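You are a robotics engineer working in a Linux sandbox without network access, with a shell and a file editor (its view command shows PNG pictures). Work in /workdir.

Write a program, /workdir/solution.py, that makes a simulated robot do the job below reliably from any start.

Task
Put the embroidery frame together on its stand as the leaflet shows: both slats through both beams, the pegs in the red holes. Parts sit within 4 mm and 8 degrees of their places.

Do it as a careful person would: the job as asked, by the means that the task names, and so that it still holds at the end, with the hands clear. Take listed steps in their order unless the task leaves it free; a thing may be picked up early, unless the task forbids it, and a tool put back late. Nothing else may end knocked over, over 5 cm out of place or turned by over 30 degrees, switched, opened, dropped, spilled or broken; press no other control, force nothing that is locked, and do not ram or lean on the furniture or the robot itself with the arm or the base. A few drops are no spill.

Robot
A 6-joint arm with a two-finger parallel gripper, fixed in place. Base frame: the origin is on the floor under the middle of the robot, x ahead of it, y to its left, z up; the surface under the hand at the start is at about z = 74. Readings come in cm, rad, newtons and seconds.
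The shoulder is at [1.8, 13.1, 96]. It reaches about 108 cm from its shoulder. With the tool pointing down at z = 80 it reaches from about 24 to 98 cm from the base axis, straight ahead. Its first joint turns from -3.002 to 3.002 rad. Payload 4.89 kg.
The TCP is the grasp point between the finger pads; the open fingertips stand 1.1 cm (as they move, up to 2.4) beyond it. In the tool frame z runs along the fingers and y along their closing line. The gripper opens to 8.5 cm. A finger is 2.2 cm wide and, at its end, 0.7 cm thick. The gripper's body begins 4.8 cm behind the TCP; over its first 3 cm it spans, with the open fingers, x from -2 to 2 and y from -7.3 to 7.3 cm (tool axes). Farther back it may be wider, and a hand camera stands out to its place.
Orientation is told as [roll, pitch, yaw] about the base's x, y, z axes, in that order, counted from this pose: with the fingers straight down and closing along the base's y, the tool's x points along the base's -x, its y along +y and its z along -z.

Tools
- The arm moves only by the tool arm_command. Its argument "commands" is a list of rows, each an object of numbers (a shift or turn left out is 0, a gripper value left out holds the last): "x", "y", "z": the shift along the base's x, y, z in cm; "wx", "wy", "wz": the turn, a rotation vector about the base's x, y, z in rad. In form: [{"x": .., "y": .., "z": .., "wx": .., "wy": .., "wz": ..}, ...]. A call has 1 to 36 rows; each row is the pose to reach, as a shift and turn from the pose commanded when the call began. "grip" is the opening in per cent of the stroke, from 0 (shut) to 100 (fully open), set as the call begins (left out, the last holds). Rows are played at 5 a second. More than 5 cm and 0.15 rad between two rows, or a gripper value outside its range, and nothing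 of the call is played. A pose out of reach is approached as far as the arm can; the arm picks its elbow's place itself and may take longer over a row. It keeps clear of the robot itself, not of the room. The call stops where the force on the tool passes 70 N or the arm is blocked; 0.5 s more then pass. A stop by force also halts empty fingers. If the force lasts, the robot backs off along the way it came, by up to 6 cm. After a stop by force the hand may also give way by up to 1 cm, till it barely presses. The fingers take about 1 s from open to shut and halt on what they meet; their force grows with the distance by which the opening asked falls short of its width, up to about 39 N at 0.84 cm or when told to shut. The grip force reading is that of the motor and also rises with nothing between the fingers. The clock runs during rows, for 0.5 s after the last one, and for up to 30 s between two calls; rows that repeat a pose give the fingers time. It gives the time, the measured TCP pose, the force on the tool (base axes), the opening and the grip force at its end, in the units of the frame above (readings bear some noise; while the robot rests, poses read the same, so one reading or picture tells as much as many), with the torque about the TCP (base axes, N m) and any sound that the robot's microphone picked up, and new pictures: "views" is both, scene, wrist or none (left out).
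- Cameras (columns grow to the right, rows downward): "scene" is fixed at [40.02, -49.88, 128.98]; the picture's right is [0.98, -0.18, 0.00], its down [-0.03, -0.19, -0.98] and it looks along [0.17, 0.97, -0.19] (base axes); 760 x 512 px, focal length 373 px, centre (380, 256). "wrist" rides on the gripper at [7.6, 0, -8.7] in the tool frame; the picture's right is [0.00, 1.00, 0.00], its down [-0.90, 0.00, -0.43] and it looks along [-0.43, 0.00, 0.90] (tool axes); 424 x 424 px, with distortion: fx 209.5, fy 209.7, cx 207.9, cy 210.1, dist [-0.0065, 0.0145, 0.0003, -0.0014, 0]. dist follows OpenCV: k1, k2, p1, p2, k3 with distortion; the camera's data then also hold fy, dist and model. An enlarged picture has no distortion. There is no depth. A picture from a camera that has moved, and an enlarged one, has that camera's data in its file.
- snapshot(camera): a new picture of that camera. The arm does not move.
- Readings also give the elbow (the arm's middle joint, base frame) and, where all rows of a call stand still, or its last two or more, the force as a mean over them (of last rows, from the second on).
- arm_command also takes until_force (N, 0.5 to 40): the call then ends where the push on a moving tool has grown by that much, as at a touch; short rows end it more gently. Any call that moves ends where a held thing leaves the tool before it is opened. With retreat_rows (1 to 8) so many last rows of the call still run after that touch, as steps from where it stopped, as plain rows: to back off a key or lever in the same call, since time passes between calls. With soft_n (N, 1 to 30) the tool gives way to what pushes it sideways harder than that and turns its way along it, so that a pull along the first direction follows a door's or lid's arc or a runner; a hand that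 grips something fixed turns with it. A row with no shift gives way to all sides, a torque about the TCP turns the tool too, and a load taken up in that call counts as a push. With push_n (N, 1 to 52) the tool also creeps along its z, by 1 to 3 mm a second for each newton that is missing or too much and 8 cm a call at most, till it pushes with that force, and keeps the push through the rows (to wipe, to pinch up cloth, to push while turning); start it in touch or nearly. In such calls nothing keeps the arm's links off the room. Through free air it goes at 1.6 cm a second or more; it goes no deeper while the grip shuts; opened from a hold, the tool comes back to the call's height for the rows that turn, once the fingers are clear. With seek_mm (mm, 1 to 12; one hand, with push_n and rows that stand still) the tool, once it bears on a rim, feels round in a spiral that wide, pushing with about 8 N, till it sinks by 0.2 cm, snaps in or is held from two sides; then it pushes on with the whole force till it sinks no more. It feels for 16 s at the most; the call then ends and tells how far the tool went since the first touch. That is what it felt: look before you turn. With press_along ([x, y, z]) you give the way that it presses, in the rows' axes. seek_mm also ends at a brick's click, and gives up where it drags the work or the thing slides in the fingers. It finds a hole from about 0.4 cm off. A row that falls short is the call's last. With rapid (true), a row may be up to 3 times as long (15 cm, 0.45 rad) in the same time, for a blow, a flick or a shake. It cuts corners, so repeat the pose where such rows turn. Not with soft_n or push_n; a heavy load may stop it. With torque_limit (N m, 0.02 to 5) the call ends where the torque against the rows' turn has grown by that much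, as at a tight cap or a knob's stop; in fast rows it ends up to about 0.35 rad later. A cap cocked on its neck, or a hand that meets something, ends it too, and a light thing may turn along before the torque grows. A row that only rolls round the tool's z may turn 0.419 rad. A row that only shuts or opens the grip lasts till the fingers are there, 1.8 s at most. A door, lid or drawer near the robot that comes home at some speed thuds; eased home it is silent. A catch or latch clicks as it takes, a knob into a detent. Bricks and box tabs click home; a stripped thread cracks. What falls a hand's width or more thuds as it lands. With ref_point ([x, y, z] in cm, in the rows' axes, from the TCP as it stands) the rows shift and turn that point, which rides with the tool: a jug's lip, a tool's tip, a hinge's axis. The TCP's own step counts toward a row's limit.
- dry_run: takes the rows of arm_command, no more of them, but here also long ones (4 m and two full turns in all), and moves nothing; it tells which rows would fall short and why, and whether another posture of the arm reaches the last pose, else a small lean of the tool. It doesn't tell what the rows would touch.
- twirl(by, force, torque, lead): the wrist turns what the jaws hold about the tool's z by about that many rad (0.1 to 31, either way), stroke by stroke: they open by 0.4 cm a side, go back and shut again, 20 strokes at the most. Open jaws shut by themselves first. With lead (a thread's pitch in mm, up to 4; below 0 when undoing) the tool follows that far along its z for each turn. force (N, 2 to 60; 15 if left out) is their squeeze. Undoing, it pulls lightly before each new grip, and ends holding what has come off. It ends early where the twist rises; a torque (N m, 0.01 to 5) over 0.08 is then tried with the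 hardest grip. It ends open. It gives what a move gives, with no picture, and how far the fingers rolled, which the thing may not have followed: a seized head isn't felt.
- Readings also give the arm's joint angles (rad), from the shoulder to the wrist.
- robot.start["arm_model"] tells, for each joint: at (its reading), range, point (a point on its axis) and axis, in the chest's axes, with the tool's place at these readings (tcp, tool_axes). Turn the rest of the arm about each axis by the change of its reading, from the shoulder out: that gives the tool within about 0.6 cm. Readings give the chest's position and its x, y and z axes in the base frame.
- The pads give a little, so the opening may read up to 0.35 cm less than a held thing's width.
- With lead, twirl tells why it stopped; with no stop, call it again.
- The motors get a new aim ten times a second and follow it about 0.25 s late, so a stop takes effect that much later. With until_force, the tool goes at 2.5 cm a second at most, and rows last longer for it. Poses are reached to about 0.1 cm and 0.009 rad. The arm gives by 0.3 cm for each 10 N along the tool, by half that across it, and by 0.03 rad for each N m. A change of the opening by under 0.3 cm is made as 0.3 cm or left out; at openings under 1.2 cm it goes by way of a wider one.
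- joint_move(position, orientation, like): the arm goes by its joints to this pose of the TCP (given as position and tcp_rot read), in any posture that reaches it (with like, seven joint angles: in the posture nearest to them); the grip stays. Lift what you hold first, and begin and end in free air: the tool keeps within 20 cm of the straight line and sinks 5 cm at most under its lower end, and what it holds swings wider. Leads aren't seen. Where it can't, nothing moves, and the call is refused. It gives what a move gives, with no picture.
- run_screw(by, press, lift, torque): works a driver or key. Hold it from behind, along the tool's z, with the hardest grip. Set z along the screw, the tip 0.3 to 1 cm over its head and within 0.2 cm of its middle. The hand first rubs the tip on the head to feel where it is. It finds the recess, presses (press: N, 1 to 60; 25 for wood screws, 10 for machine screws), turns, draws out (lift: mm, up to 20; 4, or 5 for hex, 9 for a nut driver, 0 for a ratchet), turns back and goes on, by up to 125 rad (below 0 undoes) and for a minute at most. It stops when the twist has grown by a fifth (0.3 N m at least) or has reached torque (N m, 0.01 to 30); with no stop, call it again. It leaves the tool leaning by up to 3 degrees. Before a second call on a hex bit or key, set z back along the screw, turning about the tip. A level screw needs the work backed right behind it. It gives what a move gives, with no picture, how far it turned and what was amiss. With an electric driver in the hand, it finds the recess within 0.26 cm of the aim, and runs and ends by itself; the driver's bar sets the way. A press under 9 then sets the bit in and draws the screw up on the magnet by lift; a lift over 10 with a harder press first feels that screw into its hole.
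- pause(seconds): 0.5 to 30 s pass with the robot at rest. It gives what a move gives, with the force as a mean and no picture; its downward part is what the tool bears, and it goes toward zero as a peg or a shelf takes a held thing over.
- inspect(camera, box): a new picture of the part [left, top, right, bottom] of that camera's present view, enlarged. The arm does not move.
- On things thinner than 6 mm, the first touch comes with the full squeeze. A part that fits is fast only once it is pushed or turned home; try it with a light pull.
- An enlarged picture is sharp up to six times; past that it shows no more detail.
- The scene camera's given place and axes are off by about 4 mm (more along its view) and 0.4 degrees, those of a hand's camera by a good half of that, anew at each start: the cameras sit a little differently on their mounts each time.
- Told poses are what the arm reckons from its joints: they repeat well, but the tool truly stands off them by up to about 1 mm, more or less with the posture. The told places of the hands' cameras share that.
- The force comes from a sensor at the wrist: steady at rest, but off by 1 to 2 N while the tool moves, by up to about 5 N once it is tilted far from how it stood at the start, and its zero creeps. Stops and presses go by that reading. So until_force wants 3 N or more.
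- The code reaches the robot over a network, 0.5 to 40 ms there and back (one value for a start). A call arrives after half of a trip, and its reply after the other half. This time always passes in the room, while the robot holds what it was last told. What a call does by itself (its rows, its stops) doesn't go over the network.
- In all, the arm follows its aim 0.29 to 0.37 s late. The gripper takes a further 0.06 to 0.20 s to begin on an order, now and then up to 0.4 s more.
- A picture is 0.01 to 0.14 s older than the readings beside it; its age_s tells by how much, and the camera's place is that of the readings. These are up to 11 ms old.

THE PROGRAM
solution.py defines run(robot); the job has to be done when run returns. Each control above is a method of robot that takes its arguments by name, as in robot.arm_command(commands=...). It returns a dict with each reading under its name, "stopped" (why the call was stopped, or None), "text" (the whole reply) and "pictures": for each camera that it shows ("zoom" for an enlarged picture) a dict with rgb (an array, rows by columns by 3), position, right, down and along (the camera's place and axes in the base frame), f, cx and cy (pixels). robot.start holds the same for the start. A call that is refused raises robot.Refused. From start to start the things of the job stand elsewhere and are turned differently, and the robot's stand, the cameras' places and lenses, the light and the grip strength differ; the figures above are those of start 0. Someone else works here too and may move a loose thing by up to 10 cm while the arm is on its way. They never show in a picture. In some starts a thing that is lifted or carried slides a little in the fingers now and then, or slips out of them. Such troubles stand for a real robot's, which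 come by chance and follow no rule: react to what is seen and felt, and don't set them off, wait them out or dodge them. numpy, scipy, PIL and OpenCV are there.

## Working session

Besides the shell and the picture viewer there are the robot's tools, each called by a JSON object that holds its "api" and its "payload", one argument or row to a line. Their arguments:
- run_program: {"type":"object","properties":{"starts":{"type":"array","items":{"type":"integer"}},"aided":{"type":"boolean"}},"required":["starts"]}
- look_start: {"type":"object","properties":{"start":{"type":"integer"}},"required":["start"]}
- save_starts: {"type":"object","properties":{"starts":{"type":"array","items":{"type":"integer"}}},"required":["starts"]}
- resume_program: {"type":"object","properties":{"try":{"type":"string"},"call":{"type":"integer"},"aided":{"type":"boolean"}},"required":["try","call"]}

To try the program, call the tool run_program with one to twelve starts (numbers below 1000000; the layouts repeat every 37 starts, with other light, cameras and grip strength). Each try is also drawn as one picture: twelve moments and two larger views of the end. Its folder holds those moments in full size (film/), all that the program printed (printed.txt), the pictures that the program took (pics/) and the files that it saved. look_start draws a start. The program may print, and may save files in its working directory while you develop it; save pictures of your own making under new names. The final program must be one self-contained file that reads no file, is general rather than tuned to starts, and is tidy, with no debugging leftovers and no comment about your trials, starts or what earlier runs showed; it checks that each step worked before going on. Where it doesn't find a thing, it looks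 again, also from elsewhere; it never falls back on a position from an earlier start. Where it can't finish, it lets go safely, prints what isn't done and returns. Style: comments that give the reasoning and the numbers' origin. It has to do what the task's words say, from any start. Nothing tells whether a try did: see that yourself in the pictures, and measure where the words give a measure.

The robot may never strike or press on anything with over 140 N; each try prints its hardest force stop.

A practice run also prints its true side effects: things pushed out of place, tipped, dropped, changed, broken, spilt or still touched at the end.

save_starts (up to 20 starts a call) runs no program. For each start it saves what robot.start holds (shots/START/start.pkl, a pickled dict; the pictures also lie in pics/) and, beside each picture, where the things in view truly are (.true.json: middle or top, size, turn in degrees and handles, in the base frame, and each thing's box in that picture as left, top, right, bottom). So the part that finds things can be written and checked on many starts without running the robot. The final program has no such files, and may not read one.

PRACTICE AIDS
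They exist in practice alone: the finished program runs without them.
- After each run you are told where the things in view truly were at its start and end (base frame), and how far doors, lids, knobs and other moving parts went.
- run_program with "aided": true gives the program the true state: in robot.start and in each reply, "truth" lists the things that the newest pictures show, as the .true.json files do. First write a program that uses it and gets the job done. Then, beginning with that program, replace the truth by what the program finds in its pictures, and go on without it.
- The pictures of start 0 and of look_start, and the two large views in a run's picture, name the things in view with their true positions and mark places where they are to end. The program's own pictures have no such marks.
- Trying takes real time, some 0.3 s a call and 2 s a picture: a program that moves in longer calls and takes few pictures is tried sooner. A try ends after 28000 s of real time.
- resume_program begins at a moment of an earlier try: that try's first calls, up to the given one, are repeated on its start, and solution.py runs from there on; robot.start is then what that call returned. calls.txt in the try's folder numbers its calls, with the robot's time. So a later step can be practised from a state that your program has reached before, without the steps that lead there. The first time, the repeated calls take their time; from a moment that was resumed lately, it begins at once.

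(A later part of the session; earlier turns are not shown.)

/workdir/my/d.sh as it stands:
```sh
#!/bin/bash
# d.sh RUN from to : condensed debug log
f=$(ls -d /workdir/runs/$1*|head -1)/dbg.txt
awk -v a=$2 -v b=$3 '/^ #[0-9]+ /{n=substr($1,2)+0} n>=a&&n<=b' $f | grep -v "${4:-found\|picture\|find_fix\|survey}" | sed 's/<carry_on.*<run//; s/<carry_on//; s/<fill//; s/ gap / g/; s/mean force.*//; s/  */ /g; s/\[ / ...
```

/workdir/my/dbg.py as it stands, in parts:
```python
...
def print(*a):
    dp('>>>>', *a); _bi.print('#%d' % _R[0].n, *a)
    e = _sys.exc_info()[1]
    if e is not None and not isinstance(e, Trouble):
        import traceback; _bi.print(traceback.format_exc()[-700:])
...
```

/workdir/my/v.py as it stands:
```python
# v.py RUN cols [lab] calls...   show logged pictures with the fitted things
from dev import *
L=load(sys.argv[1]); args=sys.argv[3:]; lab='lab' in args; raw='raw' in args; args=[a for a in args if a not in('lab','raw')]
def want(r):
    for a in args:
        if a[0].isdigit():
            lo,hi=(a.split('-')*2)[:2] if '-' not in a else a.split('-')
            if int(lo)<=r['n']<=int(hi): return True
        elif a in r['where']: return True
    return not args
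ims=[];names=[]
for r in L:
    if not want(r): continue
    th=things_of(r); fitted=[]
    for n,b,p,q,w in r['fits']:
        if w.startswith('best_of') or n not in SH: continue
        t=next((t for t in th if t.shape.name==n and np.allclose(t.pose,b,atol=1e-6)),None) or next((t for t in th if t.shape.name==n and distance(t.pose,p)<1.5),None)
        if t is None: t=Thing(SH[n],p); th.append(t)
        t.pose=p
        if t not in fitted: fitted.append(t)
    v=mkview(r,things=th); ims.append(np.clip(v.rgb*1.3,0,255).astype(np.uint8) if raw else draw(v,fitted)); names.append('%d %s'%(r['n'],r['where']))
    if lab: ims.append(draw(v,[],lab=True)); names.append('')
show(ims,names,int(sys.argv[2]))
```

```bash
cd /workdir/my && grep -n ">>>>" ../runs/028_start110/dbg.txt ../runs/028_start108/dbg.txt | cut -c1-120; bash d.sh 028_start110 146 178 "picture|sits_in (peg|beam)" 150; echo; bash d.sh 028_start108 150 163 "picture" 150
```

```text
../runs/028_start110/dbg.txt:312:>>>> Looking again, for a slat does not sit in its place.
../runs/028_start110/dbg.txt:411:>>>> Looking again, for the peg slipped out of the fingers.
../runs/028_start110/dbg.txt:657:>>>> The frame is put together.
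../runs/028_start108/dbg.txt:76:>>>> Looking again, for the fingers met something above the beam.
../runs/028_start108/dbg.txt:280:>>>> Looking again, for the slat is not where it was.
../runs/028_start108/dbg.txt:471:>>>> Looking again, for the peg slipped out of the fingers.
../runs/028_start108/dbg.txt:698:>>>> Looking again, for no peg is to be had.
../runs/028_start108/dbg.txt:756:>>>> Looking again, for no peg is to be had.
../runs/028_start108/dbg.txt:814:>>>> Looking again, for no peg is to be had.
../runs/028_start108/dbg.txt:815:>>>> Not done; still to be fitted: peg.
 #146 t347 bring<enter_slot<thread_slat r12 [36.46, 61.29, 81.1] g2.61 F[0.4, 1.1, 0.0] row 12: TOUCH
 #147 picture measure<gauge<enter_slot
 fit measure slat q1.00 [45.4 52.68 79.59] y-43.95 t[0.18 0.37] moved [0 0.05 0.03] [-0.06 -0.12 0.25]
 #148 t349 enter_slot<thread_slat<work_on r6 [34.76, 62.91, 81.06] g2.61 F[0.1, 0.3, 0.6] 
 #149 t350 bring<enter_slot<thread_slat r2 [34.75, 62.89, 80.9] g2.61 F[0.9, 2.1, 0.5] 
 #150 t351 bring<enter_slot<thread_slat r2 [34.79, 62.77, 80.98] g2.61 F[1.6, 3.0, -0.7] 
 #151 t354 bring<enter_slot<thread_slat r12 [36.16, 61.48, 81.05] g2.61 F[1.7, 1.1, 0.3] row 11: TOUCH
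 #152 picture measure<gauge<enter_slot
 fit measure slat q1.00 [45.14 52.89 79.66] y-43.77 t[0.72 0.54] moved [0. 0.05 -0.04] [0. 0.15 0.23]
 #153 t356 enter_slot<thread_slat<work_on r6 [34.67, 62.87, 80.97] g2.61 F[1.6, 0.8, 0.3] 
 #154 t357 bring<enter_slot<thread_slat r2 [34.8, 62.77, 81.21] g2.61 F[1.7, 2.3, 0.7] 
 #155 t358 bring<enter_slot<thread_slat r2 [34.78, 62.76, 81.21] g2.61 F[1.6, 2.7, 0.7] 
 #156 t360 bring<enter_slot<thread_slat r12 [35.22, 62.22, 81.19] g2.61 F[1.9, 1.9, -0.1] row 6: TOUCH
 #157 picture measure<gauge<enter_slot
 fit measure slat q1.00 [44.27 53.77 79.56] y-43.11 t[-0.37 0.55] moved [0 0.06 0.1 ] [-0.12 -0.45 0.25]
 #158 t361 enter_slot<thread_slat<work_on r3 [34.75, 62.75, 81.21] g2.61 F[2.6, 1.6, -0.2] 
 #159 t362 bring<enter_slot<thread_slat r2 [34.7, 62.75, 81.07] g2.61 F[1.7, 2.4, 1.1] 
 #160 t363 bring<enter_slot<thread_slat r2 [34.71, 62.69, 80.97] g2.61 F[2.1, 2.6, 0.6] 
 #161 t365 bring<enter_slot<thread_slat r12 [34.83, 62.6, 81.08] g2.61 F[2.2, 1.0, -0.9] row 3: TOUCH
 #162 picture measure<gauge<enter_slot
 fit measure slat q0.99 [43.89 54.13 79.58] y-43.13 t[0.2 0.06] moved [0. 0.01 0 ] [0.03 0 0.06]
 #163 t366 enter_slot<thread_slat<work_on r2 [34.68, 62.73, 81.0] g2.65 F[3.7, 1.9, 0.0] 
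 #164 t367 bring<enter_slot<thread_slat r3 [34.96, 62.99, 80.98] g2.65 F[1.7, 3.9, 1.3] 
 #165 t368 bring<enter_slot<thread_slat r2 [35.0, 63.01, 81.01] g2.65 F[1.6, 2.4, 0.4] 
 #166 t371 bring<enter_slot<thread_slat r12 [36.75, 61.28, 81.06] g2.65 F[0.0, 3.4, -0.2] 
 #167 picture measure<gauge<enter_slot
 fit measure slat q0.98 [45.47 52.46 79.56] y-45.30 t[0.21 -0.19] moved [0.01 0.1 0.05] [0.04 -0.25 0.47]
 #168 t375 bring<thread_slat<work_on r14 [41.16, 56.81, 81.09] g2.65 F[1.3, 7.1, 1.4] 
 #169 picture measure<gauge<thread_slat
 fit measure slat q0.84 [49.9 48.03 79.59] y-45.18 t[0.21 0.23] moved [-0.01 -0.05 0.04] [0.02 -0.16 -0.24]
 #170 t376 bring<thread_slat<work_on r3 [41.21, 56.8, 81.08] g2.65 F[1.6, 4.7, 1.8] 
 #171 t378 release<work_on<advance r2 [41.21, 56.8, 81.08] g3.67 F[-0.7, 0.8, 0.3] 
 #172 t381 rise<travel<look r11 [41.13, 56.63, 85.54] g3.67 F[-1.1, 0.1, -0.2] 
 #173 t385 travel<look<check_frame r18 [46.4, 44.49, 102.78] g8.46 F[-1.6, 0.2, 0.7] 
 #174 picture look<check_frame<work_on
 fit check_frame stand q0.58 [44.74 41.95 74. ] y44.29 t[0 0] moved [-0.01 -0.41 0 ] [0. 0 -1.01]
 #175 t389 travel<look<check_frame r16 [53.23, 41.57, 101.28] g8.46 F[-1.7, 0.3, 0.8] 
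 #176 picture look<check_frame<work_on
 fit check_frame stand q0.76 [44.75 41.96 74. ] y44.37 t[0 0] moved [0.02 0 0 ] [0. 0 0.07]
 fit sits_in beam q0.97 [50.62 35.76 79.51] y44.26 t[0.11 -0.08] moved [-0.14 -0.09 -0.04] [-0.08 -0.11 -0.11]
 fit sits_in beam q0.97 [50.62 35.76 79.55] y44.24 t[0 0] moved [0. 0 0] [0 0 -0.12]
 fit sits_in beam q0.97 [38.74 47.92 79.5 ] y44.28 t[0.19 -0.46] moved [-0.13 0.02 -0.05] [-0.46 -0.19 -0.08]
 fit sits_in beam q0.96 [38.75 47.92 79.55] y44.34 t[0 0] moved [0.01 -0.01 0 ] [0 0 -0.02]
 fit sits_in slat q0.95 [38.89 36.27 79.4 ] y134.24 t[0.18 1.14] moved [0.06 -0.06 -0.15] [1.14 -0.18 -0.09]
 fit sits_in slat q0.92 [38.94 36.31 79.55] y134.33 t[0. 0] moved [0 -0.06 0 ] [0 0 0]
 fit sits_in slat q0.98 [49.88 47.94 79.49] y134.35 t[0.15 -1.85] moved [0.74 0.13 -0.06] [-1.85 -0.15 0.02]
 fit sits_in slat q0.97 [49.87 47.92 79.55] y134.36 t[0. 0] moved [-0.01 0.02 0 ] [0 0 0.03]
 #177 t397 travel<look<check_frame r31 [36.48, 44.06, 101.63] g8.46 F[-0.6, 0.2, 0.4] 
 #178 picture look<check_frame<work_on
 fit check_frame stand q0.81 [44.76 41.95 74. ] y44.38 t[0 0] moved [0 -0.01 0 ] [0. 0 0.01]
 fit sits_in beam q0.95 [50.63 35.76 79.57] y44.25 t[0.13 -0.07] moved [-0.14 -0.08 0.02] [-0.07 -0.13 -0.13]
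 fit sits_in beam q0.96 [50.63 35.76 79.55] y44.25 t[0 0] moved [0. 0 0.] [0 0 -0.13]
 fit sits_in beam q0.93 [38.79 47.9 79.6 ] y44.39 t[-0.01 0.18] moved [-0.11 -0.02 0.05] [0.17 0.01 0.01]
 fit sits_in beam q0.94 [38.79 47.91 79.55] y44.44 t[0 0] moved [0. 0.01 0 ] [0 0 0.06]
 fit sits_in slat q0.94 [38.95 36.29 79.52] y134.27 t[0.12 0.98] moved [0.06 -0.1 -0.03] [0.98 -0.12 -0.02]
 fit sits_in slat q0.95 [38.95 36.3 79.55] y134.31 t[0. 0] moved [0.01 -0.01 0 ] [0. 0 0.02]
 fit sits_in slat q0.97 [49.88 47.93 79.52] y134.36 t[-0.01 -1.56] moved [0.74 0.14 -0.03] [-1.56 0.01 0.07]
 fit sits_in slat q0.97 [49.87 47.92 79.55] y134.36 t[0. 0] moved [0 0.01 0 ] [0 0 0.07]
>>>> Looking again, for a slat does not sit in its place.

 #150 t323 bring<enter_slot<thread_slat r12 [65.09, 37.52, 80.89] g2.60 F[0.5, -0.9, -0.7] 
 fit measure slat q0.97 [56.12 46.4 78.1 ] y135.06 t[-6.08 -0.1 ] moved [-0.06 0.01 -1.37] [-0.25 6.75 0.04]
 #152 t326 enter_slot<thread_slat<work_on r6 [66.82, 35.85, 80.91] g2.60 F[-0.6, 0.7, -0.5] 
 #153 t327 bring<enter_slot<thread_slat r6 [67.19, 35.81, 80.59] g2.60 F[-0.2, -0.1, -1.0] 
 #154 t328 bring<enter_slot<thread_slat r2 [67.21, 35.86, 80.53] g2.60 F[0.3, -0.4, -0.7] 
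 #155 t332 bring<enter_slot<thread_slat r12 [65.43, 37.61, 80.48] g2.60 F[0.7, -0.7, -0.7] 
 fit measure slat q0.96 [56.06 46.46 78.1 ] y136.50 t[-4.95 -0.45] moved [-0.07 0.01 -1.52] [-0.38 7.53 0.15]
 #157 t334 enter_slot<thread_slat<work_on r7 [67.26, 35.79, 80.51] g2.60 F[-1.0, 1.2, 0.1] 
 #158 t335 bring<enter_slot<thread_slat r3 [67.32, 35.74, 81.09] g2.60 F[-0.1, 0.3, -1.6] 
 #159 t336 bring<enter_slot<thread_slat r2 [67.26, 35.86, 81.26] g2.60 F[-0.3, 0.1, -1.1] 
 #160 t340 bring<enter_slot<thread_slat r12 [65.51, 37.6, 81.28] g2.60 F[0.8, -0.6, -0.7] 
 fit measure slat q0.93 [56.14 46.54 78.34] y136.15 t[-8.12 0.02] moved [-0.02 0.03 -1.35] [0.11 6.67 0.13]
 #162 t343 bring<thread_slat<work_on r14 [61.05, 41.72, 80.6] g2.60 F[0.0, -0.4, -1.7] 
 fit measure slat q0.36 [51.37 50.82 78.61] y136.54 t[-5.57 0.01] moved [0.05 0.01 -0.93] [-0.03 5.64 0.05]
 fit measure slat q0.37 [51.37 50.82 78.53] y136.57 t[-6.19 0.09] moved [0.01 0.01 -0.08] [0.08 0.62 0.02]
>>>> Looking again, for the slat is not where it was.
```

```bash
cd /workdir/my && bash d.sh 028_start110 122 146 "picture|sits_in (peg)|found" 150; echo; bash d.sh 028_start108 132 150 "picture|found" 150
```

```text
 #122 picture measure<gauge<thread_slat
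 fit measure slat q1.00 [31.63 65.97 85.48] y-43.74 t[0.26 0.08] moved [0. 0.06 0 ] [0.13 -0.14 0.35]
 #123 t312 bring<thread_slat<work_on r13 [22.76, 74.57, 81.05] g2.61 F[-0.8, 0.3, 0.3] 
 #124 picture measure<gauge<thread_slat
 fit measure slat q0.99 [31.58 65.93 79.57] y-44.38 t[0.19 0.42] moved [0. 0 0.01] [0.35 -0.05 -0.01]
 #125 t314 bring<enter_slot<thread_slat r2 [22.76, 74.57, 81.04] g2.61 F[-0.9, 0.4, 0.2] 
 #126 t315 bring<enter_slot<thread_slat r2 [22.83, 74.64, 80.91] g2.61 F[-1.3, 0.1, 0.3] 
 #127 t317 bring<enter_slot<thread_slat r12 [23.5, 74.0, 80.97] g2.61 F[-1.3, 0.2, 0.1] row 7: TOUCH
 #128 picture measure<gauge<enter_slot
 fit measure slat q0.99 [32.31 65.36 78.87] y-44.40 t[-2.58 -0.06] moved [-0.01 -0.01 -0.68] [-0.08 3. -0.03]
 #129 t318 enter_slot<thread_slat<work_on r4 [22.76, 74.72, 80.92] g2.61 F[-0.6, -0.2, -0.3] 
 #130 t320 bring<enter_slot<thread_slat r4 [22.67, 74.61, 80.82] g2.61 F[-1.3, 0.3, -0.2] 
 #131 t321 bring<enter_slot<thread_slat r2 [22.71, 74.75, 80.82] g2.61 F[-1.4, 0.6, -0.2] 
 #132 t323 bring<enter_slot<thread_slat r12 [23.56, 73.95, 80.84] g2.61 F[-1.2, 0.6, 0.1] row 8: TOUCH
 #133 picture measure<gauge<enter_slot
 fit measure slat q0.99 [32.46 65.25 79.61] y-44.31 t[1.48 -0.11] moved [-0.01 0.02 0.04] [-0.04 -0.22 0.09]
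 #134 t325 enter_slot<thread_slat<work_on r4 [22.68, 74.85, 80.83] g2.61 F[-0.6, 0.1, -0.4] 
 #135 t326 bring<enter_slot<thread_slat r3 [22.72, 74.6, 81.24] g2.61 F[-1.1, 0.2, -0.2] 
 #136 t327 bring<enter_slot<thread_slat r2 [22.72, 74.69, 81.11] g2.61 F[-1.3, 0.3, -0.1] 
 #137 t329 bring<enter_slot<thread_slat r12 [23.63, 73.77, 81.13] g2.61 F[-0.9, 0.1, 0.0] row 9: TOUCH
 #138 picture measure<gauge<enter_slot
 fit measure slat q0.99 [32.49 65.1 79.49] y-44.34 t[-0.43 -0.17] moved [0 -0.01 -0.01] [-0.18 0.02 -0.03]
 #139 t331 enter_slot<thread_slat<work_on r4 [22.72, 74.74, 81.06] g2.61 F[-0.8, -0.1, -0.2] 
 #140 t332 bring<enter_slot<thread_slat r2 [22.5, 74.48, 81.04] g2.61 F[-0.1, 0.3, -0.3] 
 #141 t333 bring<enter_slot<thread_slat r2 [22.54, 74.39, 80.93] g2.61 F[-0.9, 0.2, -0.3] 
 #142 t336 bring<enter_slot<thread_slat r12 [24.36, 72.63, 80.84] g2.61 F[-1.2, 0.3, 0.0] 
 #143 picture measure<gauge<enter_slot
 fit measure slat q0.99 [33.43 64.14 79.43] y-43.03 t[0.63 -0.32] moved [0 -0.03 -0.01] [-0.09 0.03 -0.12]
 #144 t343 bring<enter_slot<thread_slat r30 [34.8, 62.88, 80.98] g2.61 F[0.1, 1.8, 0.7] 
 #145 t344 bring<enter_slot<thread_slat r2 [34.77, 62.83, 80.99] g2.61 F[-0.2, 2.4, 0.5] 
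 #146 t347 bring<enter_slot<thread_slat r12 [36.46, 61.29, 81.1] g2.61 F[0.4, 1.1, 0.0] row 12: TOUCH

 #132 t299 enter_slot<thread_slat<work_on r7 [66.73, 36.27, 81.48] g2.60 F[-0.3, 0.2, -0.2] 
 #133 t301 bring<enter_slot<thread_slat r6 [66.91, 36.06, 80.88] g2.60 F[-0.1, 0.3, -0.9] 
 #134 t302 bring<enter_slot<thread_slat r2 [66.96, 36.15, 80.87] g2.60 F[0.0, -0.2, -1.1] 
 #135 t304 bring<enter_slot<thread_slat r12 [66.24, 36.87, 80.89] g2.60 F[-0.1, 0.2, -1.4] row 8: TOUCH
 #136 picture measure<gauge<enter_slot
 fit measure slat q0.99 [57.12 45.48 79.23] y136.56 t[-0.25 -0.53] moved [0 0.01 -0.32] [-0.54 1.58 0.03]
 #137 t306 enter_slot<thread_slat<work_on r4 [67.03, 36.1, 80.9] g2.60 F[-0.2, 0.0, -1.4] 
 #138 t307 bring<enter_slot<thread_slat r2 [66.96, 36.1, 81.3] g2.60 F[-0.1, 0.3, -1.5] 
 #139 t308 bring<enter_slot<thread_slat r2 [66.95, 36.2, 81.35] g2.60 F[-0.2, 0.0, -1.6] 
 #140 t310 bring<enter_slot<thread_slat r12 [66.21, 36.94, 81.26] g2.60 F[0.1, -0.2, -1.2] row 8: TOUCH
 #141 picture measure<gauge<enter_slot
 fit measure slat q0.98 [57.1 45.53 79.38] y136.50 t[-1.26 0.13] moved [0 -0.01 -0.13] [-0.14 0.62 -0.03]
 #142 t312 enter_slot<thread_slat<work_on r4 [67.11, 36.09, 81.32] g2.60 F[0.2, 0.6, -1.2] 
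 #143 t313 bring<enter_slot<thread_slat r3 [67.08, 36.22, 81.14] g2.60 F[-0.1, 0.0, -1.3] 
 #144 t314 bring<enter_slot<thread_slat r2 [67.19, 36.24, 81.08] g2.60 F[-0.3, 0.0, -1.2] 
 #145 t316 bring<enter_slot<thread_slat r12 [66.29, 37.15, 81.12] g2.60 F[0.0, -0.2, -1.3] row 8: TOUCH
 #146 picture measure<gauge<enter_slot
 fit measure slat q0.98 [56.97 45.59 79.09] y137.66 t[-2.08 -0.2 ] moved [0 0.01 -0.5 ] [-0.21 2.42 0.09]
 #147 t318 enter_slot<thread_slat<work_on r4 [67.25, 36.16, 81.08] g2.60 F[-0.2, 0.3, -1.0] 
 #148 t319 bring<enter_slot<thread_slat r3 [66.88, 35.83, 81.01] g2.60 F[0.2, 0.3, -0.9] 
 #149 t320 bring<enter_slot<thread_slat r2 [66.89, 35.8, 80.9] g2.60 F[0.5, -0.3, -0.2] 
 #150 t323 bring<enter_slot<thread_slat r12 [65.09, 37.52, 80.89] g2.60 F[0.5, -0.9, -0.7] 
```

```bash
cd /workdir/my && python - <<'E'
import glob,re,collections
C=collections.Counter(); bad=[]
for f in sorted(glob.glob('../runs/02[2-8]*/dbg.txt')):
    L=open(f).read().split('\n'); n=0; first=None; seq=[]
    for l in L:
        if 'picture measure<gauge<enter_slot' in l:
            n+=1; first=first or l.split()[0]; last=True
        elif re.search(r'bring<enter_slot<thread_slat r(2[5-9]|3\d)',l) and n:
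            seq.append((first,n)); n=0; first=None
        elif ('bring<thread_slat' in l or l.startswith('>>>>')) and n:
            seq.append((first,n)); n=0; first=None
            for k,(a,m) in enumerate(seq):
                C[k,m]+=1
                if m>1: bad.append((f.split('/')[2],a,k,m))
            seq=[]
print(sorted(C.items())); print(bad)
E
python v.py 028_start110 3 raw 124 128 133 138 143 147
```

```text
[((0, 1), 128), ((0, 2), 14), ((0, 4), 1), ((0, 5), 1), ((1, 1), 118), ((1, 2), 2), ((1, 3), 4), ((1, 4), 1), ((1, 5), 2), ((1, 7), 2), ((2, 1), 2), ((3, 1), 2), ((4, 1), 2), ((5, 1), 2), ((6, 1), 2)]
[('022_start2', '#86', 0, 2), ('022_start2', '#95', 1, 3), ('022_start39', '#113', 0, 2), ('022_start40', '#99', 0, 2), ('022_start41', '#84', 0, 2), ('022_start42', '#84', 0, 2), ('022_start45', '#115', 0, 2), ('022_start95', '#87', 0, 2), ('023_start46', '#147', 0, 2), ('023_start49', '#141', 0, 2), ('023_start51', '#241', 1, 7), ('023_start55', '#417', 0, 2), ('023_start56', '#154', 0, 2), ('023_start56', '#163', 1, 2), ('025_start72', '#151', 0, 2), ('025_start79', '#279', 1, 3), ('025_start81', '#218', 1, 2), ('026_start85', '#148', 1, 3), ('026_start87', '#225', 0, 2), ('026_start91', '#209', 1, 4), ('028_start108', '#107', 0, 5), ('028_start108', '#131', 1, 7), ('028_start109', '#102', 1, 3), ('028_start109', '#145', 1, 5), ('028_start110', '#128', 0, 4), ('028_start110', '#147', 1, 5), ('028_start111', '#88', 0, 2)]
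```

View /workdir/my/s.png

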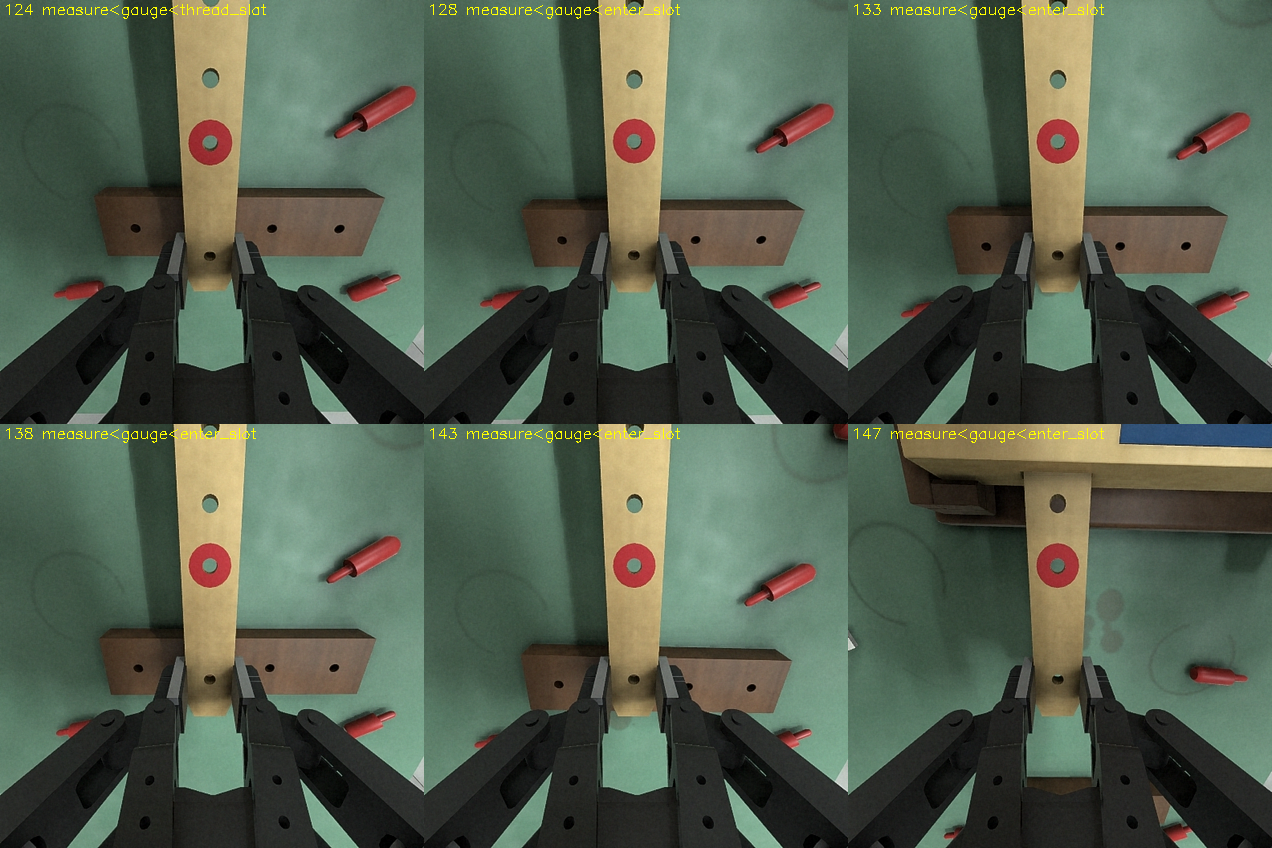

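```bash
cd /workdir && pkill -f t27.py; wc -l src/*.py && cat my/mk.sh && ls | head -60
```

```text
   121 src/10_geom.py
   189 src/20_shapes.py
   262 src/30_vision.py
   303 src/35_finding.py
   143 src/40_arm.py
   331 src/50_bench.py
   297 src/60_plans.py
   499 src/70_job.py
  2145 total
#!/bin/bash
# mk.sh [final | extra.py]
cd /workdir
if [ "$1" = final ]; then cat src/[0-9]*.py > solution.py; else cat src/[0-9]*.py my/dbg.py ${1:+my/$1} > solution.py; fi
python -m py_compile solution.py && rm -rf __pycache__; wc -l solution.py
my
pics
runs
shots
solution.py
src
start0
```

```bash
cd /workdir && cat src/70_job.py
```

```text
# ----------------------------------------------------------------------------
# The job
# ----------------------------------------------------------------------------

FIRM = 8.0          # N; more than any part weighs or rubs, for moves on which nothing should be met
MAX_TROUBLES = 25   # each of the eight parts may go wrong three times

# How far a held part may have slid. A peg's distance from the camera is hard to judge,
# for its round sides gleam, so that is left as the table gave it.
IN_HAND = {BEAM: (1.0, 0.3, 0.5, 0.03, 0.1, 0.03), SLAT: (1.0, 0.3, 0.5, 0.05, 0.1, 0.03),
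           PEG: (0.5, 0.2, 1e-3, 1e-4, 1e-4, 0.1)}


def viewpoints(target, away, spin, slant):
    """Poses from which the camera looks at a point: from above at a slant, then more and more outward."""
    upright_camera = rot(np.arccos(CAMERA[2, 2]) * EY) @ DOWN
    for turn, tilt in itertools.product((0, 0.8, -0.8), (0, 0.2, 0.4, 0.6, 0.8, 1.0)):
        rotation = (rot(slant) @ rot(bearing(target - SHOULDER) * UP) @ rot(-tilt * EY)
                    @ rot(wrapped(spin + turn) * UP) @ upright_camera)
        yield pose(target - rotation @ (CAMERA[:3, 3] + away * CAMERA[:3, 2]), rotation)


class Job:
    def __init__(self, robot):
        self.arm, self.bench = Arm(robot), Bench()
        self.home = round_base(self.arm.pose)[1]    # the bearing at which the table lies
        self.calibrated = False
        self.troubles = 0

    # ---- moving about ----

    def load(self):
        arm = self.arm
        return bulk(arm.gap, arm.held.shape, arm.in_hand) if arm.held else bulk(FULL_GAP)

    def rise(self):
        if not self.arm.feel(above(self.arm.aim, self.load()), force=FIRM):
            raise Trouble("the hand caught on something on its way up")

    def travel(self, goal):
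        """Rise, and swing over to above the goal; an empty hand opens on the way."""
        arm = self.arm
        self.rise()
        path = self.bench.route(arm.aim, above(goal, self.load()), self.load(), arm.held and arm.in_hand[:3, 3])
        if path is None:
            raise Trouble("there is no free way")
        if not arm.follow(path, gap=None if arm.held else FULL_GAP):
            self.bench.misses.append(goal)
            raise Trouble("the arm was stopped on its way")

    def bring(self, place, pace=GUARDED, force=TOUCH):
        """Move the held part straight to a pose; True if nothing was met."""
        return self.arm.feel(place @ inverse(self.arm.in_hand), pace, force)

    # ---- looking ----

    def viewpoint(self, target, away, spin=0.0, slant=np.zeros(3)):
        """A free pose to look from, or None; the slant (a rotation vector) is lessened where room is short."""
        return next((tool for share in (1.0, 0.5, 0.0) for tool in viewpoints(target, away, spin, share * slant)
                     if self.bench.room(tool, self.load()) > 2 and lowest(tool, self.load()) > HEADROOM
                     and not self.bench.failures_at(tool)), None)

    def look(self, target, away, radius, *how):
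        """A picture of a ball round the target."""
        tool = self.viewpoint(target, away, *how)
        if tool is None:
            raise Trouble("there is no room to look from")
        self.travel(tool)
        return self.arm.picture(self.bench.things, target, radius)

    def scan(self, *how, least=LIKELY):
        """Look, and bring the bench up to date with what shows."""
        view = self.look(*how)
        self.bench.map_table([view])
        self.bench.note_parts(view, least)
        self.bench.note_strays(view)
        return view

    def survey(self):
        """Sweep the camera over the table, to either side for as long as the table goes on."""
        arm, views = self.arm, []
        # From here the picture spans the table from 35 cm out to beyond reach. Each
        # further survey stands a little elsewhere, to see behind what hid something.
        radius, height, lean = ((55, 115, -0.08), (66, 111, 0.12), (48, 108, -0.2))[self.troubles % 3]
        for way in (1, -1):
            for step in range(way < 0, 8):
                angle = self.home + 0.33 * (way * step + (0, 0.3, -0.3, 0.5)[self.troubles % 4])
                if step:
                    ahead = [on_table(r, angle + way * a)
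                             for r in range(50, 100, 4) for a in np.linspace(-0.04, 0.2, 5)]
                    if max((view.label_at(view.project(ahead)) == GREEN).mean() for view in views) < 0.1:
                        break
                lookout = np.array([radius, angle, height, 0, lean, 0])
                if self.bench.fence is not None:
                    self.travel(from_base(*lookout))
                elif not arm.follow(swing(round_base(arm.aim), lookout), gap=FULL_GAP):
                    raise Trouble("the arm was stopped on its way")
                views.append(arm.picture([]))
        self.bench.study(views)
        if not self.calibrated:
            self.calibrate()
            self.bench.loose = []
            self.bench.study(views)
        if self.bench.stand is None:
            raise Trouble("the stand is not to be seen")

    def calibrate(self):
        """Views of one bar from all sides and from near and far tell how the camera truly sits."""
        bars = [part for part in self.bench.loose if part.shape is not PEG and part.slack is RESTING]
        if not bars:
            raise Trouble("no beam or slat is to be seen")
        bar = min(bars, key=lambda part: abs(np.hypot(*(part.position - SHOULDER)[:2]) - 60))
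        views = [self.look(bar.position, away, 19, spin)
                 for away, spin in ((42, -2.5), (26, -1.3), (34, 0), (26, 1.3), (42, 2.5))]
        fit([bar], views, RESTING, ROUGHLY + (0.1, 0.1), self.arm.lens)
        if min(fit([bar], [view], (1e-3,) * 6, (0.1,)) for view in views) < SURE:
            self.arm.lens.seat = CAMERA
            raise Trouble(f"the views of the {bar.shape.name} do not agree")
        self.calibrated = True

    def look_closely(self, part):
        """The part as near views show it, with what lies around it; None if it is not there."""
        bench, (away, radius) = self.bench, (26, 14) if part.shape is PEG else (30, 20)
        for spin in (0, 1.3):
            view = self.scan(part.position, away, radius, spin)
            near = [other for other in bench.loose if other.kind is part.kind and distance(other.pose, part.pose) < 4]
            if not near:
                return None
            part, views = min(near, key=lambda other: distance(other.pose, part.pose)), [view]
            part.share = fit([part], views, part.slack)
            if part.share < 0.9 or part.slack is ANYHOW or part.shape in RIGHTED or self.troubles > 2:
                # How high it lies, how it leans and where its strip is shows only from its two sides.
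                along = heading(bearing(part.axis) + spin * (part.shape is PEG))
                views += [self.look(part.position, away, radius, spin, k * along) for k in (0.65, -0.65)]
                part.share = fit([part], views, part.slack, ROUGHLY[1:] + (0.1,))
                if part.share < 0.8:
                    refit_freely(part, views)
                if part.shape is TOPPLED_BEAM and blue_on_side(views, part, -1) > blue_on_side(views, part, 1):
                    part.pose = reversed_ends(part.pose)
            if part.share > SURE:
                # From one side alone, it may have been noted twice, at different heights.
                for other in [other for other in bench.loose if other is not part and other.kind is part.kind]:
                    if coincide(other, part) or part.shape is not PEG and any(is_gone(view, other) for view in views):
                        bench.loose.remove(other)
                return part
        bench.loose.remove(part)
        return None

    def seek(self, kind, likely):
        """While a part is missing, look from nearer: at a likely place, into the frame, all over the table."""
        bench, stand, turn = self.bench, self.bench.stand, 0.3 * (self.troubles % 3 - 1)
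        spots = [on_table(radius, angle) for radius in (55, 80) for angle in np.arange(-np.pi, np.pi, 0.3) + turn / 3]
        spots = sorted((spot for spot in spots if depth_in(bench.table, spot[None])[0] > -5),
                       key=lambda spot: np.linalg.norm(spot - likely))
        sights = [(spot, turn) for spot in [likely * (1, 1, 0) + TABLE_Z * UP] + spots]
        sights[1:1] = [(stand.position + 2 * UP, 0, 0.75 * heading(bearing(stand.axis) + turn + side * np.pi / 2))
                       for side in range(4)]
        for target, *how in sights:
            if bench.is_missing(kind) and self.viewpoint(target, 33, *how) is not None:
                # Anything red of about a peg's size is worth a closer look now.
                self.scan(target, 33, 24, *how, least=0.15 if kind is PEG else LIKELY)
                for part in list(bench.loose):
                    if part.kind is kind and part.share < SURE and part in bench.loose:
                        self.look_closely(part)

    def check_frame(self):
        """Measure the stand and what is in it, from above and at a slant; again if anything seems amiss."""
        bench, views = self.bench, []
        middle = bench.stand.position + CRADLE_FLOOR * UP
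        for spin, slant in ((0, 0), (1.3, 0.45), (-1.3, -0.45)):
            views.append(self.look(middle, 36, 20, spin, slant * heading(bearing(bench.stand.axis) + 0.5)))
            if fit([bench.stand], views, RESTING, ROUGHLY) < LIKELY:
                raise Trouble("the stand is not where it was")
            if len(views) > 1 and not (amiss := bench.review(views)):
                return
        for place, part in amiss.items():
            del bench.fitted[place]
            if part.share > LIKELY:
                bench.loose.append(part)
        raise Trouble(f"a {part.shape.name} does not sit in its place")

    def measure(self, part, slack):
        """Correct the pose of the part before or in the fingers."""
        things = self.bench.things + [part] * (part is self.arm.held)
        view = self.arm.picture(things, *((part.position, 4.0) if part.shape is PEG else ()))
        # Of a bar that was shifted lengthwise, half of the outline still matches.
        least = SURE if part.shape in (BEAM, SLAT) else LIKELY
        if all(fit([part], [view], freedom, ROUGHLY[1:] + (0.1,)) < least for freedom in (slack, ANYHOW)):
            raise Trouble(f"the {part.shape.name} is not where it was")
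        return view

    def gauge(self):
        """Measure how the held part sits in the fingers by now, and see that the stand is still below."""
        arm = self.arm
        view = self.measure(arm.held, IN_HAND[arm.held.shape])
        arm.in_hand = inverse(arm.pose) @ arm.held.pose
        labels = view.label_at(view.project(apply(self.bench.stand.pose, STAND.filling)))
        if (labels == GREEN).sum() > 0.15 * (labels != HAND).sum() + 100:
            raise Trouble("the stand is not where it was")

    # ---- taking and leaving ----

    def close_on(self, part, hold):
        arm = self.arm
        arm.set_gap(0)
        if abs(arm.gap - hold.width) > 0.4:
            raise Trouble(f"the fingers did not close on the {part.shape.name}")
        arm.held, arm.in_hand = part, inverse(arm.pose) @ part.pose

    def take(self, part, plan):
        # Height and lean are left as measured from several sides; one picture cannot better them.
        arm, slack = self.arm, RESTING if part.slack is ANYHOW else part.slack
        part.pose = plan.frame
        self.travel(part.pose @ plan.hold.tool)
        self.measure(part, slack)
        tool = part.pose @ plan.hold.tool
        if distance(part.pose, plan.frame) > 0.8:
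            raise Trouble(f"the {part.shape.name} has moved")
        self.bench.misses.append(tool)      # till it has worked
        # A touch within the last 3 mm is the fingertips meeting what the part lies on.
        if not arm.feel(tool, gap=plan.gap):
            if distance(arm.pose, tool) > 0.3:
                raise Trouble(f"the fingers met something above the {part.shape.name}")
            arm.feel(shifted(arm.aim, 0.12 * UP), force=FIRM)
        self.measure(part, slack)
        if distance(part.pose @ plan.hold.tool, arm.pose) > 0.6:
            raise Trouble(f"the {part.shape.name} has moved")
        self.close_on(part, plan.hold)
        self.bench.loose.remove(part)
        for place in plan.way_out:
            if not self.bring(place, force=FIRM):
                raise Trouble(f"the {part.shape.name} is caught in the frame")
            self.gauge()
        self.bench.misses.pop()

    def release(self):
        part, self.arm.held = self.arm.held, None
        part.slack, part.sharpness = ANYHOW, 0.0    # it may settle; any view of it is better than this
        self.arm.set_gap(self.arm.gap + 1.0)
        return part

    def lay_by(self, spot):
        """Set the held part down on a free spot."""
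        self.travel(spot @ inverse(self.arm.in_hand))
        if self.bring(shifted(spot, 0.8 * UP)):
            self.bring(shifted(spot, -0.3 * UP), CREEP)
        part = self.release()
        if part.shape in RIGHTED:       # it tips over as the lower finger is drawn from under it
            self.arm.feel(nudged(self.arm.aim, (0, 0, -3.5, 0, 0, 0)), force=FIRM)
            self.scan(spot[:3, 3], 34, 24)
        else:
            part.pose, part.slack = spot, RESTING
            self.bench.loose.append(part)

    def let_go(self):
        """Leave the hand empty and above everything, whatever it was doing."""
        arm, bench = self.arm, self.bench
        if arm.held and bench.slot_of(arm.held):
            # A slat stays in the beams if they bear its middle; otherwise it is drawn out.
            out = (arm.held.position - bench.stand.position) @ arm.held.axis
            if abs(out) > CRADLE_Y:
                self.bring(shifted(arm.held.pose, (np.sign(out) * SLAT_START - out) * arm.held.axis), force=FIRM)
        if arm.held and (bench.slot_of(arm.held) or bench.is_covered(arm.held)):
            bench.loose.append(self.release())
        if arm.held:
            self.rise()
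            for spot in bench.free_spots(arm.held):
                if bench.room_down(spot @ inverse(arm.in_hand), bulk(arm.gap + 1.0)) > 0.5:
                    self.lay_by(spot)
                    break
        if arm.held:
            arm.feel(shifted(arm.aim, (TABLE_Z - lowest(arm.aim, self.load())) * UP))
            self.release()
        elif lowest(arm.aim, bulk(arm.gap)) < HEADROOM - 0.5:
            arm.set_gap(max(arm.gap, arm.opening))
        self.rise()

    # ---- fitting ----

    def lay_beam(self, plan, _):
        """A cradle is only 2 mm longer than the beam: one end goes in first and feels for its wall."""
        arm, goal, tilt = self.arm, plan.goal, np.radians(3)
        along, across = goal[:3, 0], goal[:3, 1]
        low_edge = BEAM_HALF * (1, 0, -1)
        if self.bench.slot_of(arm.held):    # with slats through it, it is raised no more than it has to be
            hover = CRADLE_WALL + 0.4
        else:
            hover = 3.5
            self.travel(goal @ inverse(arm.in_hand))
        for aside in (0, 0.15, -0.15, 0.3, -0.3):
            self.bring(shifted(goal, hover * UP), force=FIRM)
            self.gauge()
            tilted = shifted(swung(goal, apply(goal, low_edge), tilt * across),
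                             0.6 * UP - 0.35 * along + aside * across)
            if self.bring(shifted(tilted, 1.0 * UP)) and self.bring(tilted, CREEP):
                arm.feel(shifted(arm.aim, 0.9 * along), CREEP)
                arm.feel(swung(arm.aim, apply(arm.held.pose, low_edge), -tilt * across), CREEP)
                if self.bring(shifted(arm.held.pose, (goal[2, 3] - 0.7 - arm.held.position[2]) * UP), CREEP):
                    break       # there is nothing under it
                # With an end on a wall it would be higher; from a wall's chamfer it slides in.
                if arm.held.position[2] < goal[2, 3] + 0.45:
                    return
            arm.feel(shifted(arm.aim, 1.5 * UP), force=FIRM)
        raise Trouble("the beam does not go into its cradle")

    def enter_slot(self, before):
        """Push the slat's tip into the slot that lies just ahead of this pose."""
        arm, along, tip = self.arm, before[:3, 0], SLAT_HALF[0] * EX
        pivot = apply(before, tip - 2 * CRADLE_Y * EX)      # where the other beam may hold it
        # The slot's middle is 1 mm above that of a slat that rests in it. If the tip is
        # blocked there, it is tried a little higher, lower, and to either side.
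        for up, aside in ((0.1, 0), (0.35, 0), (-0.2, 0), (0.1, 0.35), (0.1, -0.35), (0.65, 0), (-0.5, 0)):
            aim = swung(before, pivot, (aside * UP - up * before[:3, 1]) / (2 * CRADLE_Y))
            if not self.bring(aim, force=FIRM):
                break       # to go on would shift the stand
            # The arm's angles are good to 0.005 rad, which is over 1 mm at the tip.
            trim = apply(aim, tip) - apply(arm.held.pose, tip)
            if np.linalg.norm(trim) < 0.4:
                aim = shifted(aim, trim)
                self.bring(aim, force=FIRM)
            went_on = self.bring(shifted(aim, 2.5 * along), 2 * CREEP, 1.5 * TOUCH)
            self.gauge()
            gained = (arm.held.position - before[:3, 3]) @ along
            if went_on and gained > 1.8 and self.bench.slot_of(arm.held):
                return
            arm.feel(shifted(arm.aim, -(gained + 0.1) * along), force=FIRM)
        raise Trouble("the slat does not go into its slot")

    def thread_slat(self, plan, _):
        """Push the slat through one beam and the other, till it stands out evenly."""
        arm, goal, along = self.arm, plan.goal, plan.goal[:3, 0]

        def still_out():
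            return (goal[:3, 3] - arm.held.position) @ along

        if not self.bench.slot_of(arm.held):
            start = shifted(goal, -SLAT_START * along)
            self.travel(start @ inverse(arm.in_hand))
            self.gauge()
            if not self.bring(start):
                raise Trouble("something lies in the slat's way")
            self.gauge()
        for mouth in (SLAT_START, SLAT_START - 2 * CRADLE_Y):
            if still_out() > mouth - 2.5:
                self.enter_slot(shifted(goal, -mouth * along))
        if plan.hold.along > SLAT_REAR:     # both beams bear it by now
            slat = self.release()
            if not arm.feel(shifted(arm.aim, (SLAT_REAR - plan.hold.along) * along)):
                raise Trouble("the fingers caught on the slat")
            self.close_on(slat, plan.hold)
        if not self.bring(goal, force=FIRM):
            raise Trouble("the slat sticks in the beams")
        self.gauge()
        self.bring(shifted(arm.held.pose, still_out() * along), CREEP, FIRM)

    def pin_to_hole(self, slat, side):
        """With the pin's tip resting on the slat, one picture tells how far off the hole is."""
        peg, hole, seen = self.arm.held, (side * RING_X, 0, SLAT_HALF[2]), Thing(SLAT, slat.pose)
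        view = self.arm.picture([thing for thing in self.bench.things if thing is not slat] + [peg], peg.position, 4.0)
        if fit([seen], [view], (1.0, 1.0, 1e-3, 1e-4, 1e-4, 1e-4)) < LIKELY:
            return np.zeros(3)
        points = [apply(seen.pose, hole), apply(peg.pose, PEG_PIN * EX)]
        return np.subtract(*view.on_plane(view.project(points), points[0][2]))

    def set_peg(self, plan, place):
        """Lower the pin into its hole; the height at which it is stopped tells what it met."""
        arm, goal, (_, end, side) = self.arm, plan.goal, place
        slat = self.bench.fitted[SLAT, end, 0]
        inward = -side * slat.axis
        self.travel(goal @ inverse(arm.in_hand))
        if not self.bring(shifted(goal, (PEG_PIN + 0.9) * UP)):
            raise Trouble("something stands over the red hole")
        aim = goal
        for attempt in range(8):
            self.gauge()
            self.bring(shifted(aim, (PEG_PIN + 0.5) * UP), force=FIRM)
            # A firm push lets the pin's chamfer slide into a hole that it only half meets.
            if self.bring(shifted(aim, -0.8 * UP), CREEP, FIRM):
                break       # there is nothing under it
            # The head passes the beam by half a millimetre. If it lands on it, the pin is
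            # 4 mm deep in the hole already and can draw the slat inward. That height is
            # too near to that of a pin on the slat to tell them apart, so both are drawn.
            for _ in range(3):
                if 0.4 < arm.held.position[2] - goal[2, 3] < PEG_PIN + 0.3:
                    arm.feel(shifted(arm.aim, 0.12 * inward + 0.05 * UP), CREEP)
                    arm.feel(shifted(arm.aim, (goal[2, 3] - 0.3 - arm.held.position[2]) * UP), CREEP)
            if arm.held.position[2] - goal[2, 3] < 0.4:
                return
            miss = self.pin_to_hole(slat, side)
            if arm.held.position[2] - goal[2, 3] > PEG_PIN + 0.6 or np.linalg.norm(miss) > 1.5:
                break
            if np.linalg.norm(miss) < 0.1 or attempt > 3:
                miss = miss + 0.15 * heading(2.4 * attempt)
            aim = pose(arm.held.position + miss + (goal[2, 3] - arm.held.position[2]) * UP, goal[:3, :3])
            arm.feel(shifted(arm.aim, (goal[2, 3] + PEG_PIN + 0.9 - arm.held.position[2]) * UP), force=FIRM)
        raise Trouble("the peg does not go into its hole")

    def fetch(self, part, goals=(), limit=np.inf):
        """Lay a part by, if there is a way to; tells whether there was."""
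        plan = plan_fetching(self.bench, part, goals, limit)
        if plan:
            self.take(part, plan)
            self.lay_by(plan.goal)
        return plan is not None

    def shove(self, part):
        """Push or roll a part out of a tight spot, if there is a way to; tells whether there was."""
        arm, plan = self.arm, plan_shoving(self.bench, part)
        if plan:
            self.travel(plan.start)
            self.bench.misses.append(plan.start)
            self.bench.loose.remove(part)
            if arm.feel(plan.start, gap=plan.gap):
                if arm.feel(plan.near, 2 * CREEP, FIRM):
                    if not arm.feel(shifted(plan.near, -plan.press * UP), CREEP):
                        arm.feel(shifted(arm.aim, -0.1 * UP), CREEP, FIRM)      # to bear on it with some 4 N
                    arm.feel(shifted(arm.aim, plan.stroke), 2 * CREEP, FIRM)
                    arm.feel(shifted(arm.aim, (plan.near[2, 3] - arm.aim[2, 3]) * UP), CREEP, FIRM)
                    arm.feel(plan.near, force=FIRM)
                arm.feel(plan.start, force=FIRM)
            self.scan(part.position + plan.stroke / 2, 30, 24)
        return plan is not None

    def work_on(self, part, place, goals):
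        """Fit a part, or do one thing that has to come before that; False if neither can be done."""
        bench = self.bench
        for other in list(bench.hindrances(part, place)):
            other = self.look_closely(other)
            if other is None or other in bench.hindrances(part, place) and self.fetch(other):
                return True
        part = self.look_closely(part)
        if part is None:
            return True     # the choice is made anew without it
        if bench.slot_of(part) not in (None, place):
            return False
        if bench.is_pierced(part):      # it may be in its place after all, and only tipped
            self.check_frame()
            if part not in bench.loose:
                return True
        # If another part sticks in the place and could not be got at, this one may be what is in the way.
        if any(bench.slot_of(other) == place for other in bench.loose if other is not part):
            return self.fetch(part)
        plan, limit = plan_fitting(bench, part, goals), least_cost(bench, part, goals) + DETOUR
        if cost_of(plan) > limit and self.fetch(part, goals, limit - 1):
            return True
        if plan is None:
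            return self.fetch(part, goals) or self.shove(part)
        self.take(part, plan)
        {BEAM: self.lay_beam, SLAT: self.thread_slat, PEG: self.set_peg}[part.shape](plan, place)
        bench.fitted[place] = self.release()
        self.check_frame()
        return True

    def advance(self, place):
        """Come a step nearer to filling a place, with the handiest part that lends itself."""
        bench, (shape, _, side) = self.bench, place
        goals = goal_frames(shape, bench.goal(place), side)

        def effort(part):
            return (bench.slot_of(part) != place, part.share < SURE, len(list(bench.hindrances(part, place))),
                    cost_of(plan_fitting(bench, part, goals)))

        if not any(part.kind is shape for part in bench.loose):
            self.seek(shape, bench.stand.position)
        parts = sorted((part for part in bench.loose if part.kind is shape), key=effort)
        if not any(self.work_on(part, place, goals) for part in parts):
            raise Trouble(f"no {shape.name} is to be had")

    def carry_on(self):
        """Take up the job from what is seen now."""
        self.let_go()
        self.survey()
        dropped, self.arm.dropped = self.arm.dropped, None
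        if dropped:     # unseen, it might lie in the way
            self.seek(dropped.kind, dropped.position)
        self.check_frame()
        for place in PLACES:
            for _ in range(8):
                if place not in self.bench.fitted:
                    self.advance(place)
            if place not in self.bench.fitted:
                raise Trouble(f"no {place[0].name} could be brought to hand")


def run(robot):
    job = Job(robot)
    while job.troubles < MAX_TROUBLES:
        try:
            job.carry_on()
            break
        except Exception as trouble:    # a refused call or an unreadable picture as well
            print(f"Looking again, for {trouble}.")
            job.troubles += 1
    try:
        job.let_go()
    except Exception as trouble:
        print(f"The hand could not be drawn back: {trouble}.")
    missing = [place[0].name for place in PLACES if place not in job.bench.fitted]
    print(f"Not done; still to be fitted: {', '.join(missing)}." if missing else "The frame is put together.")
```

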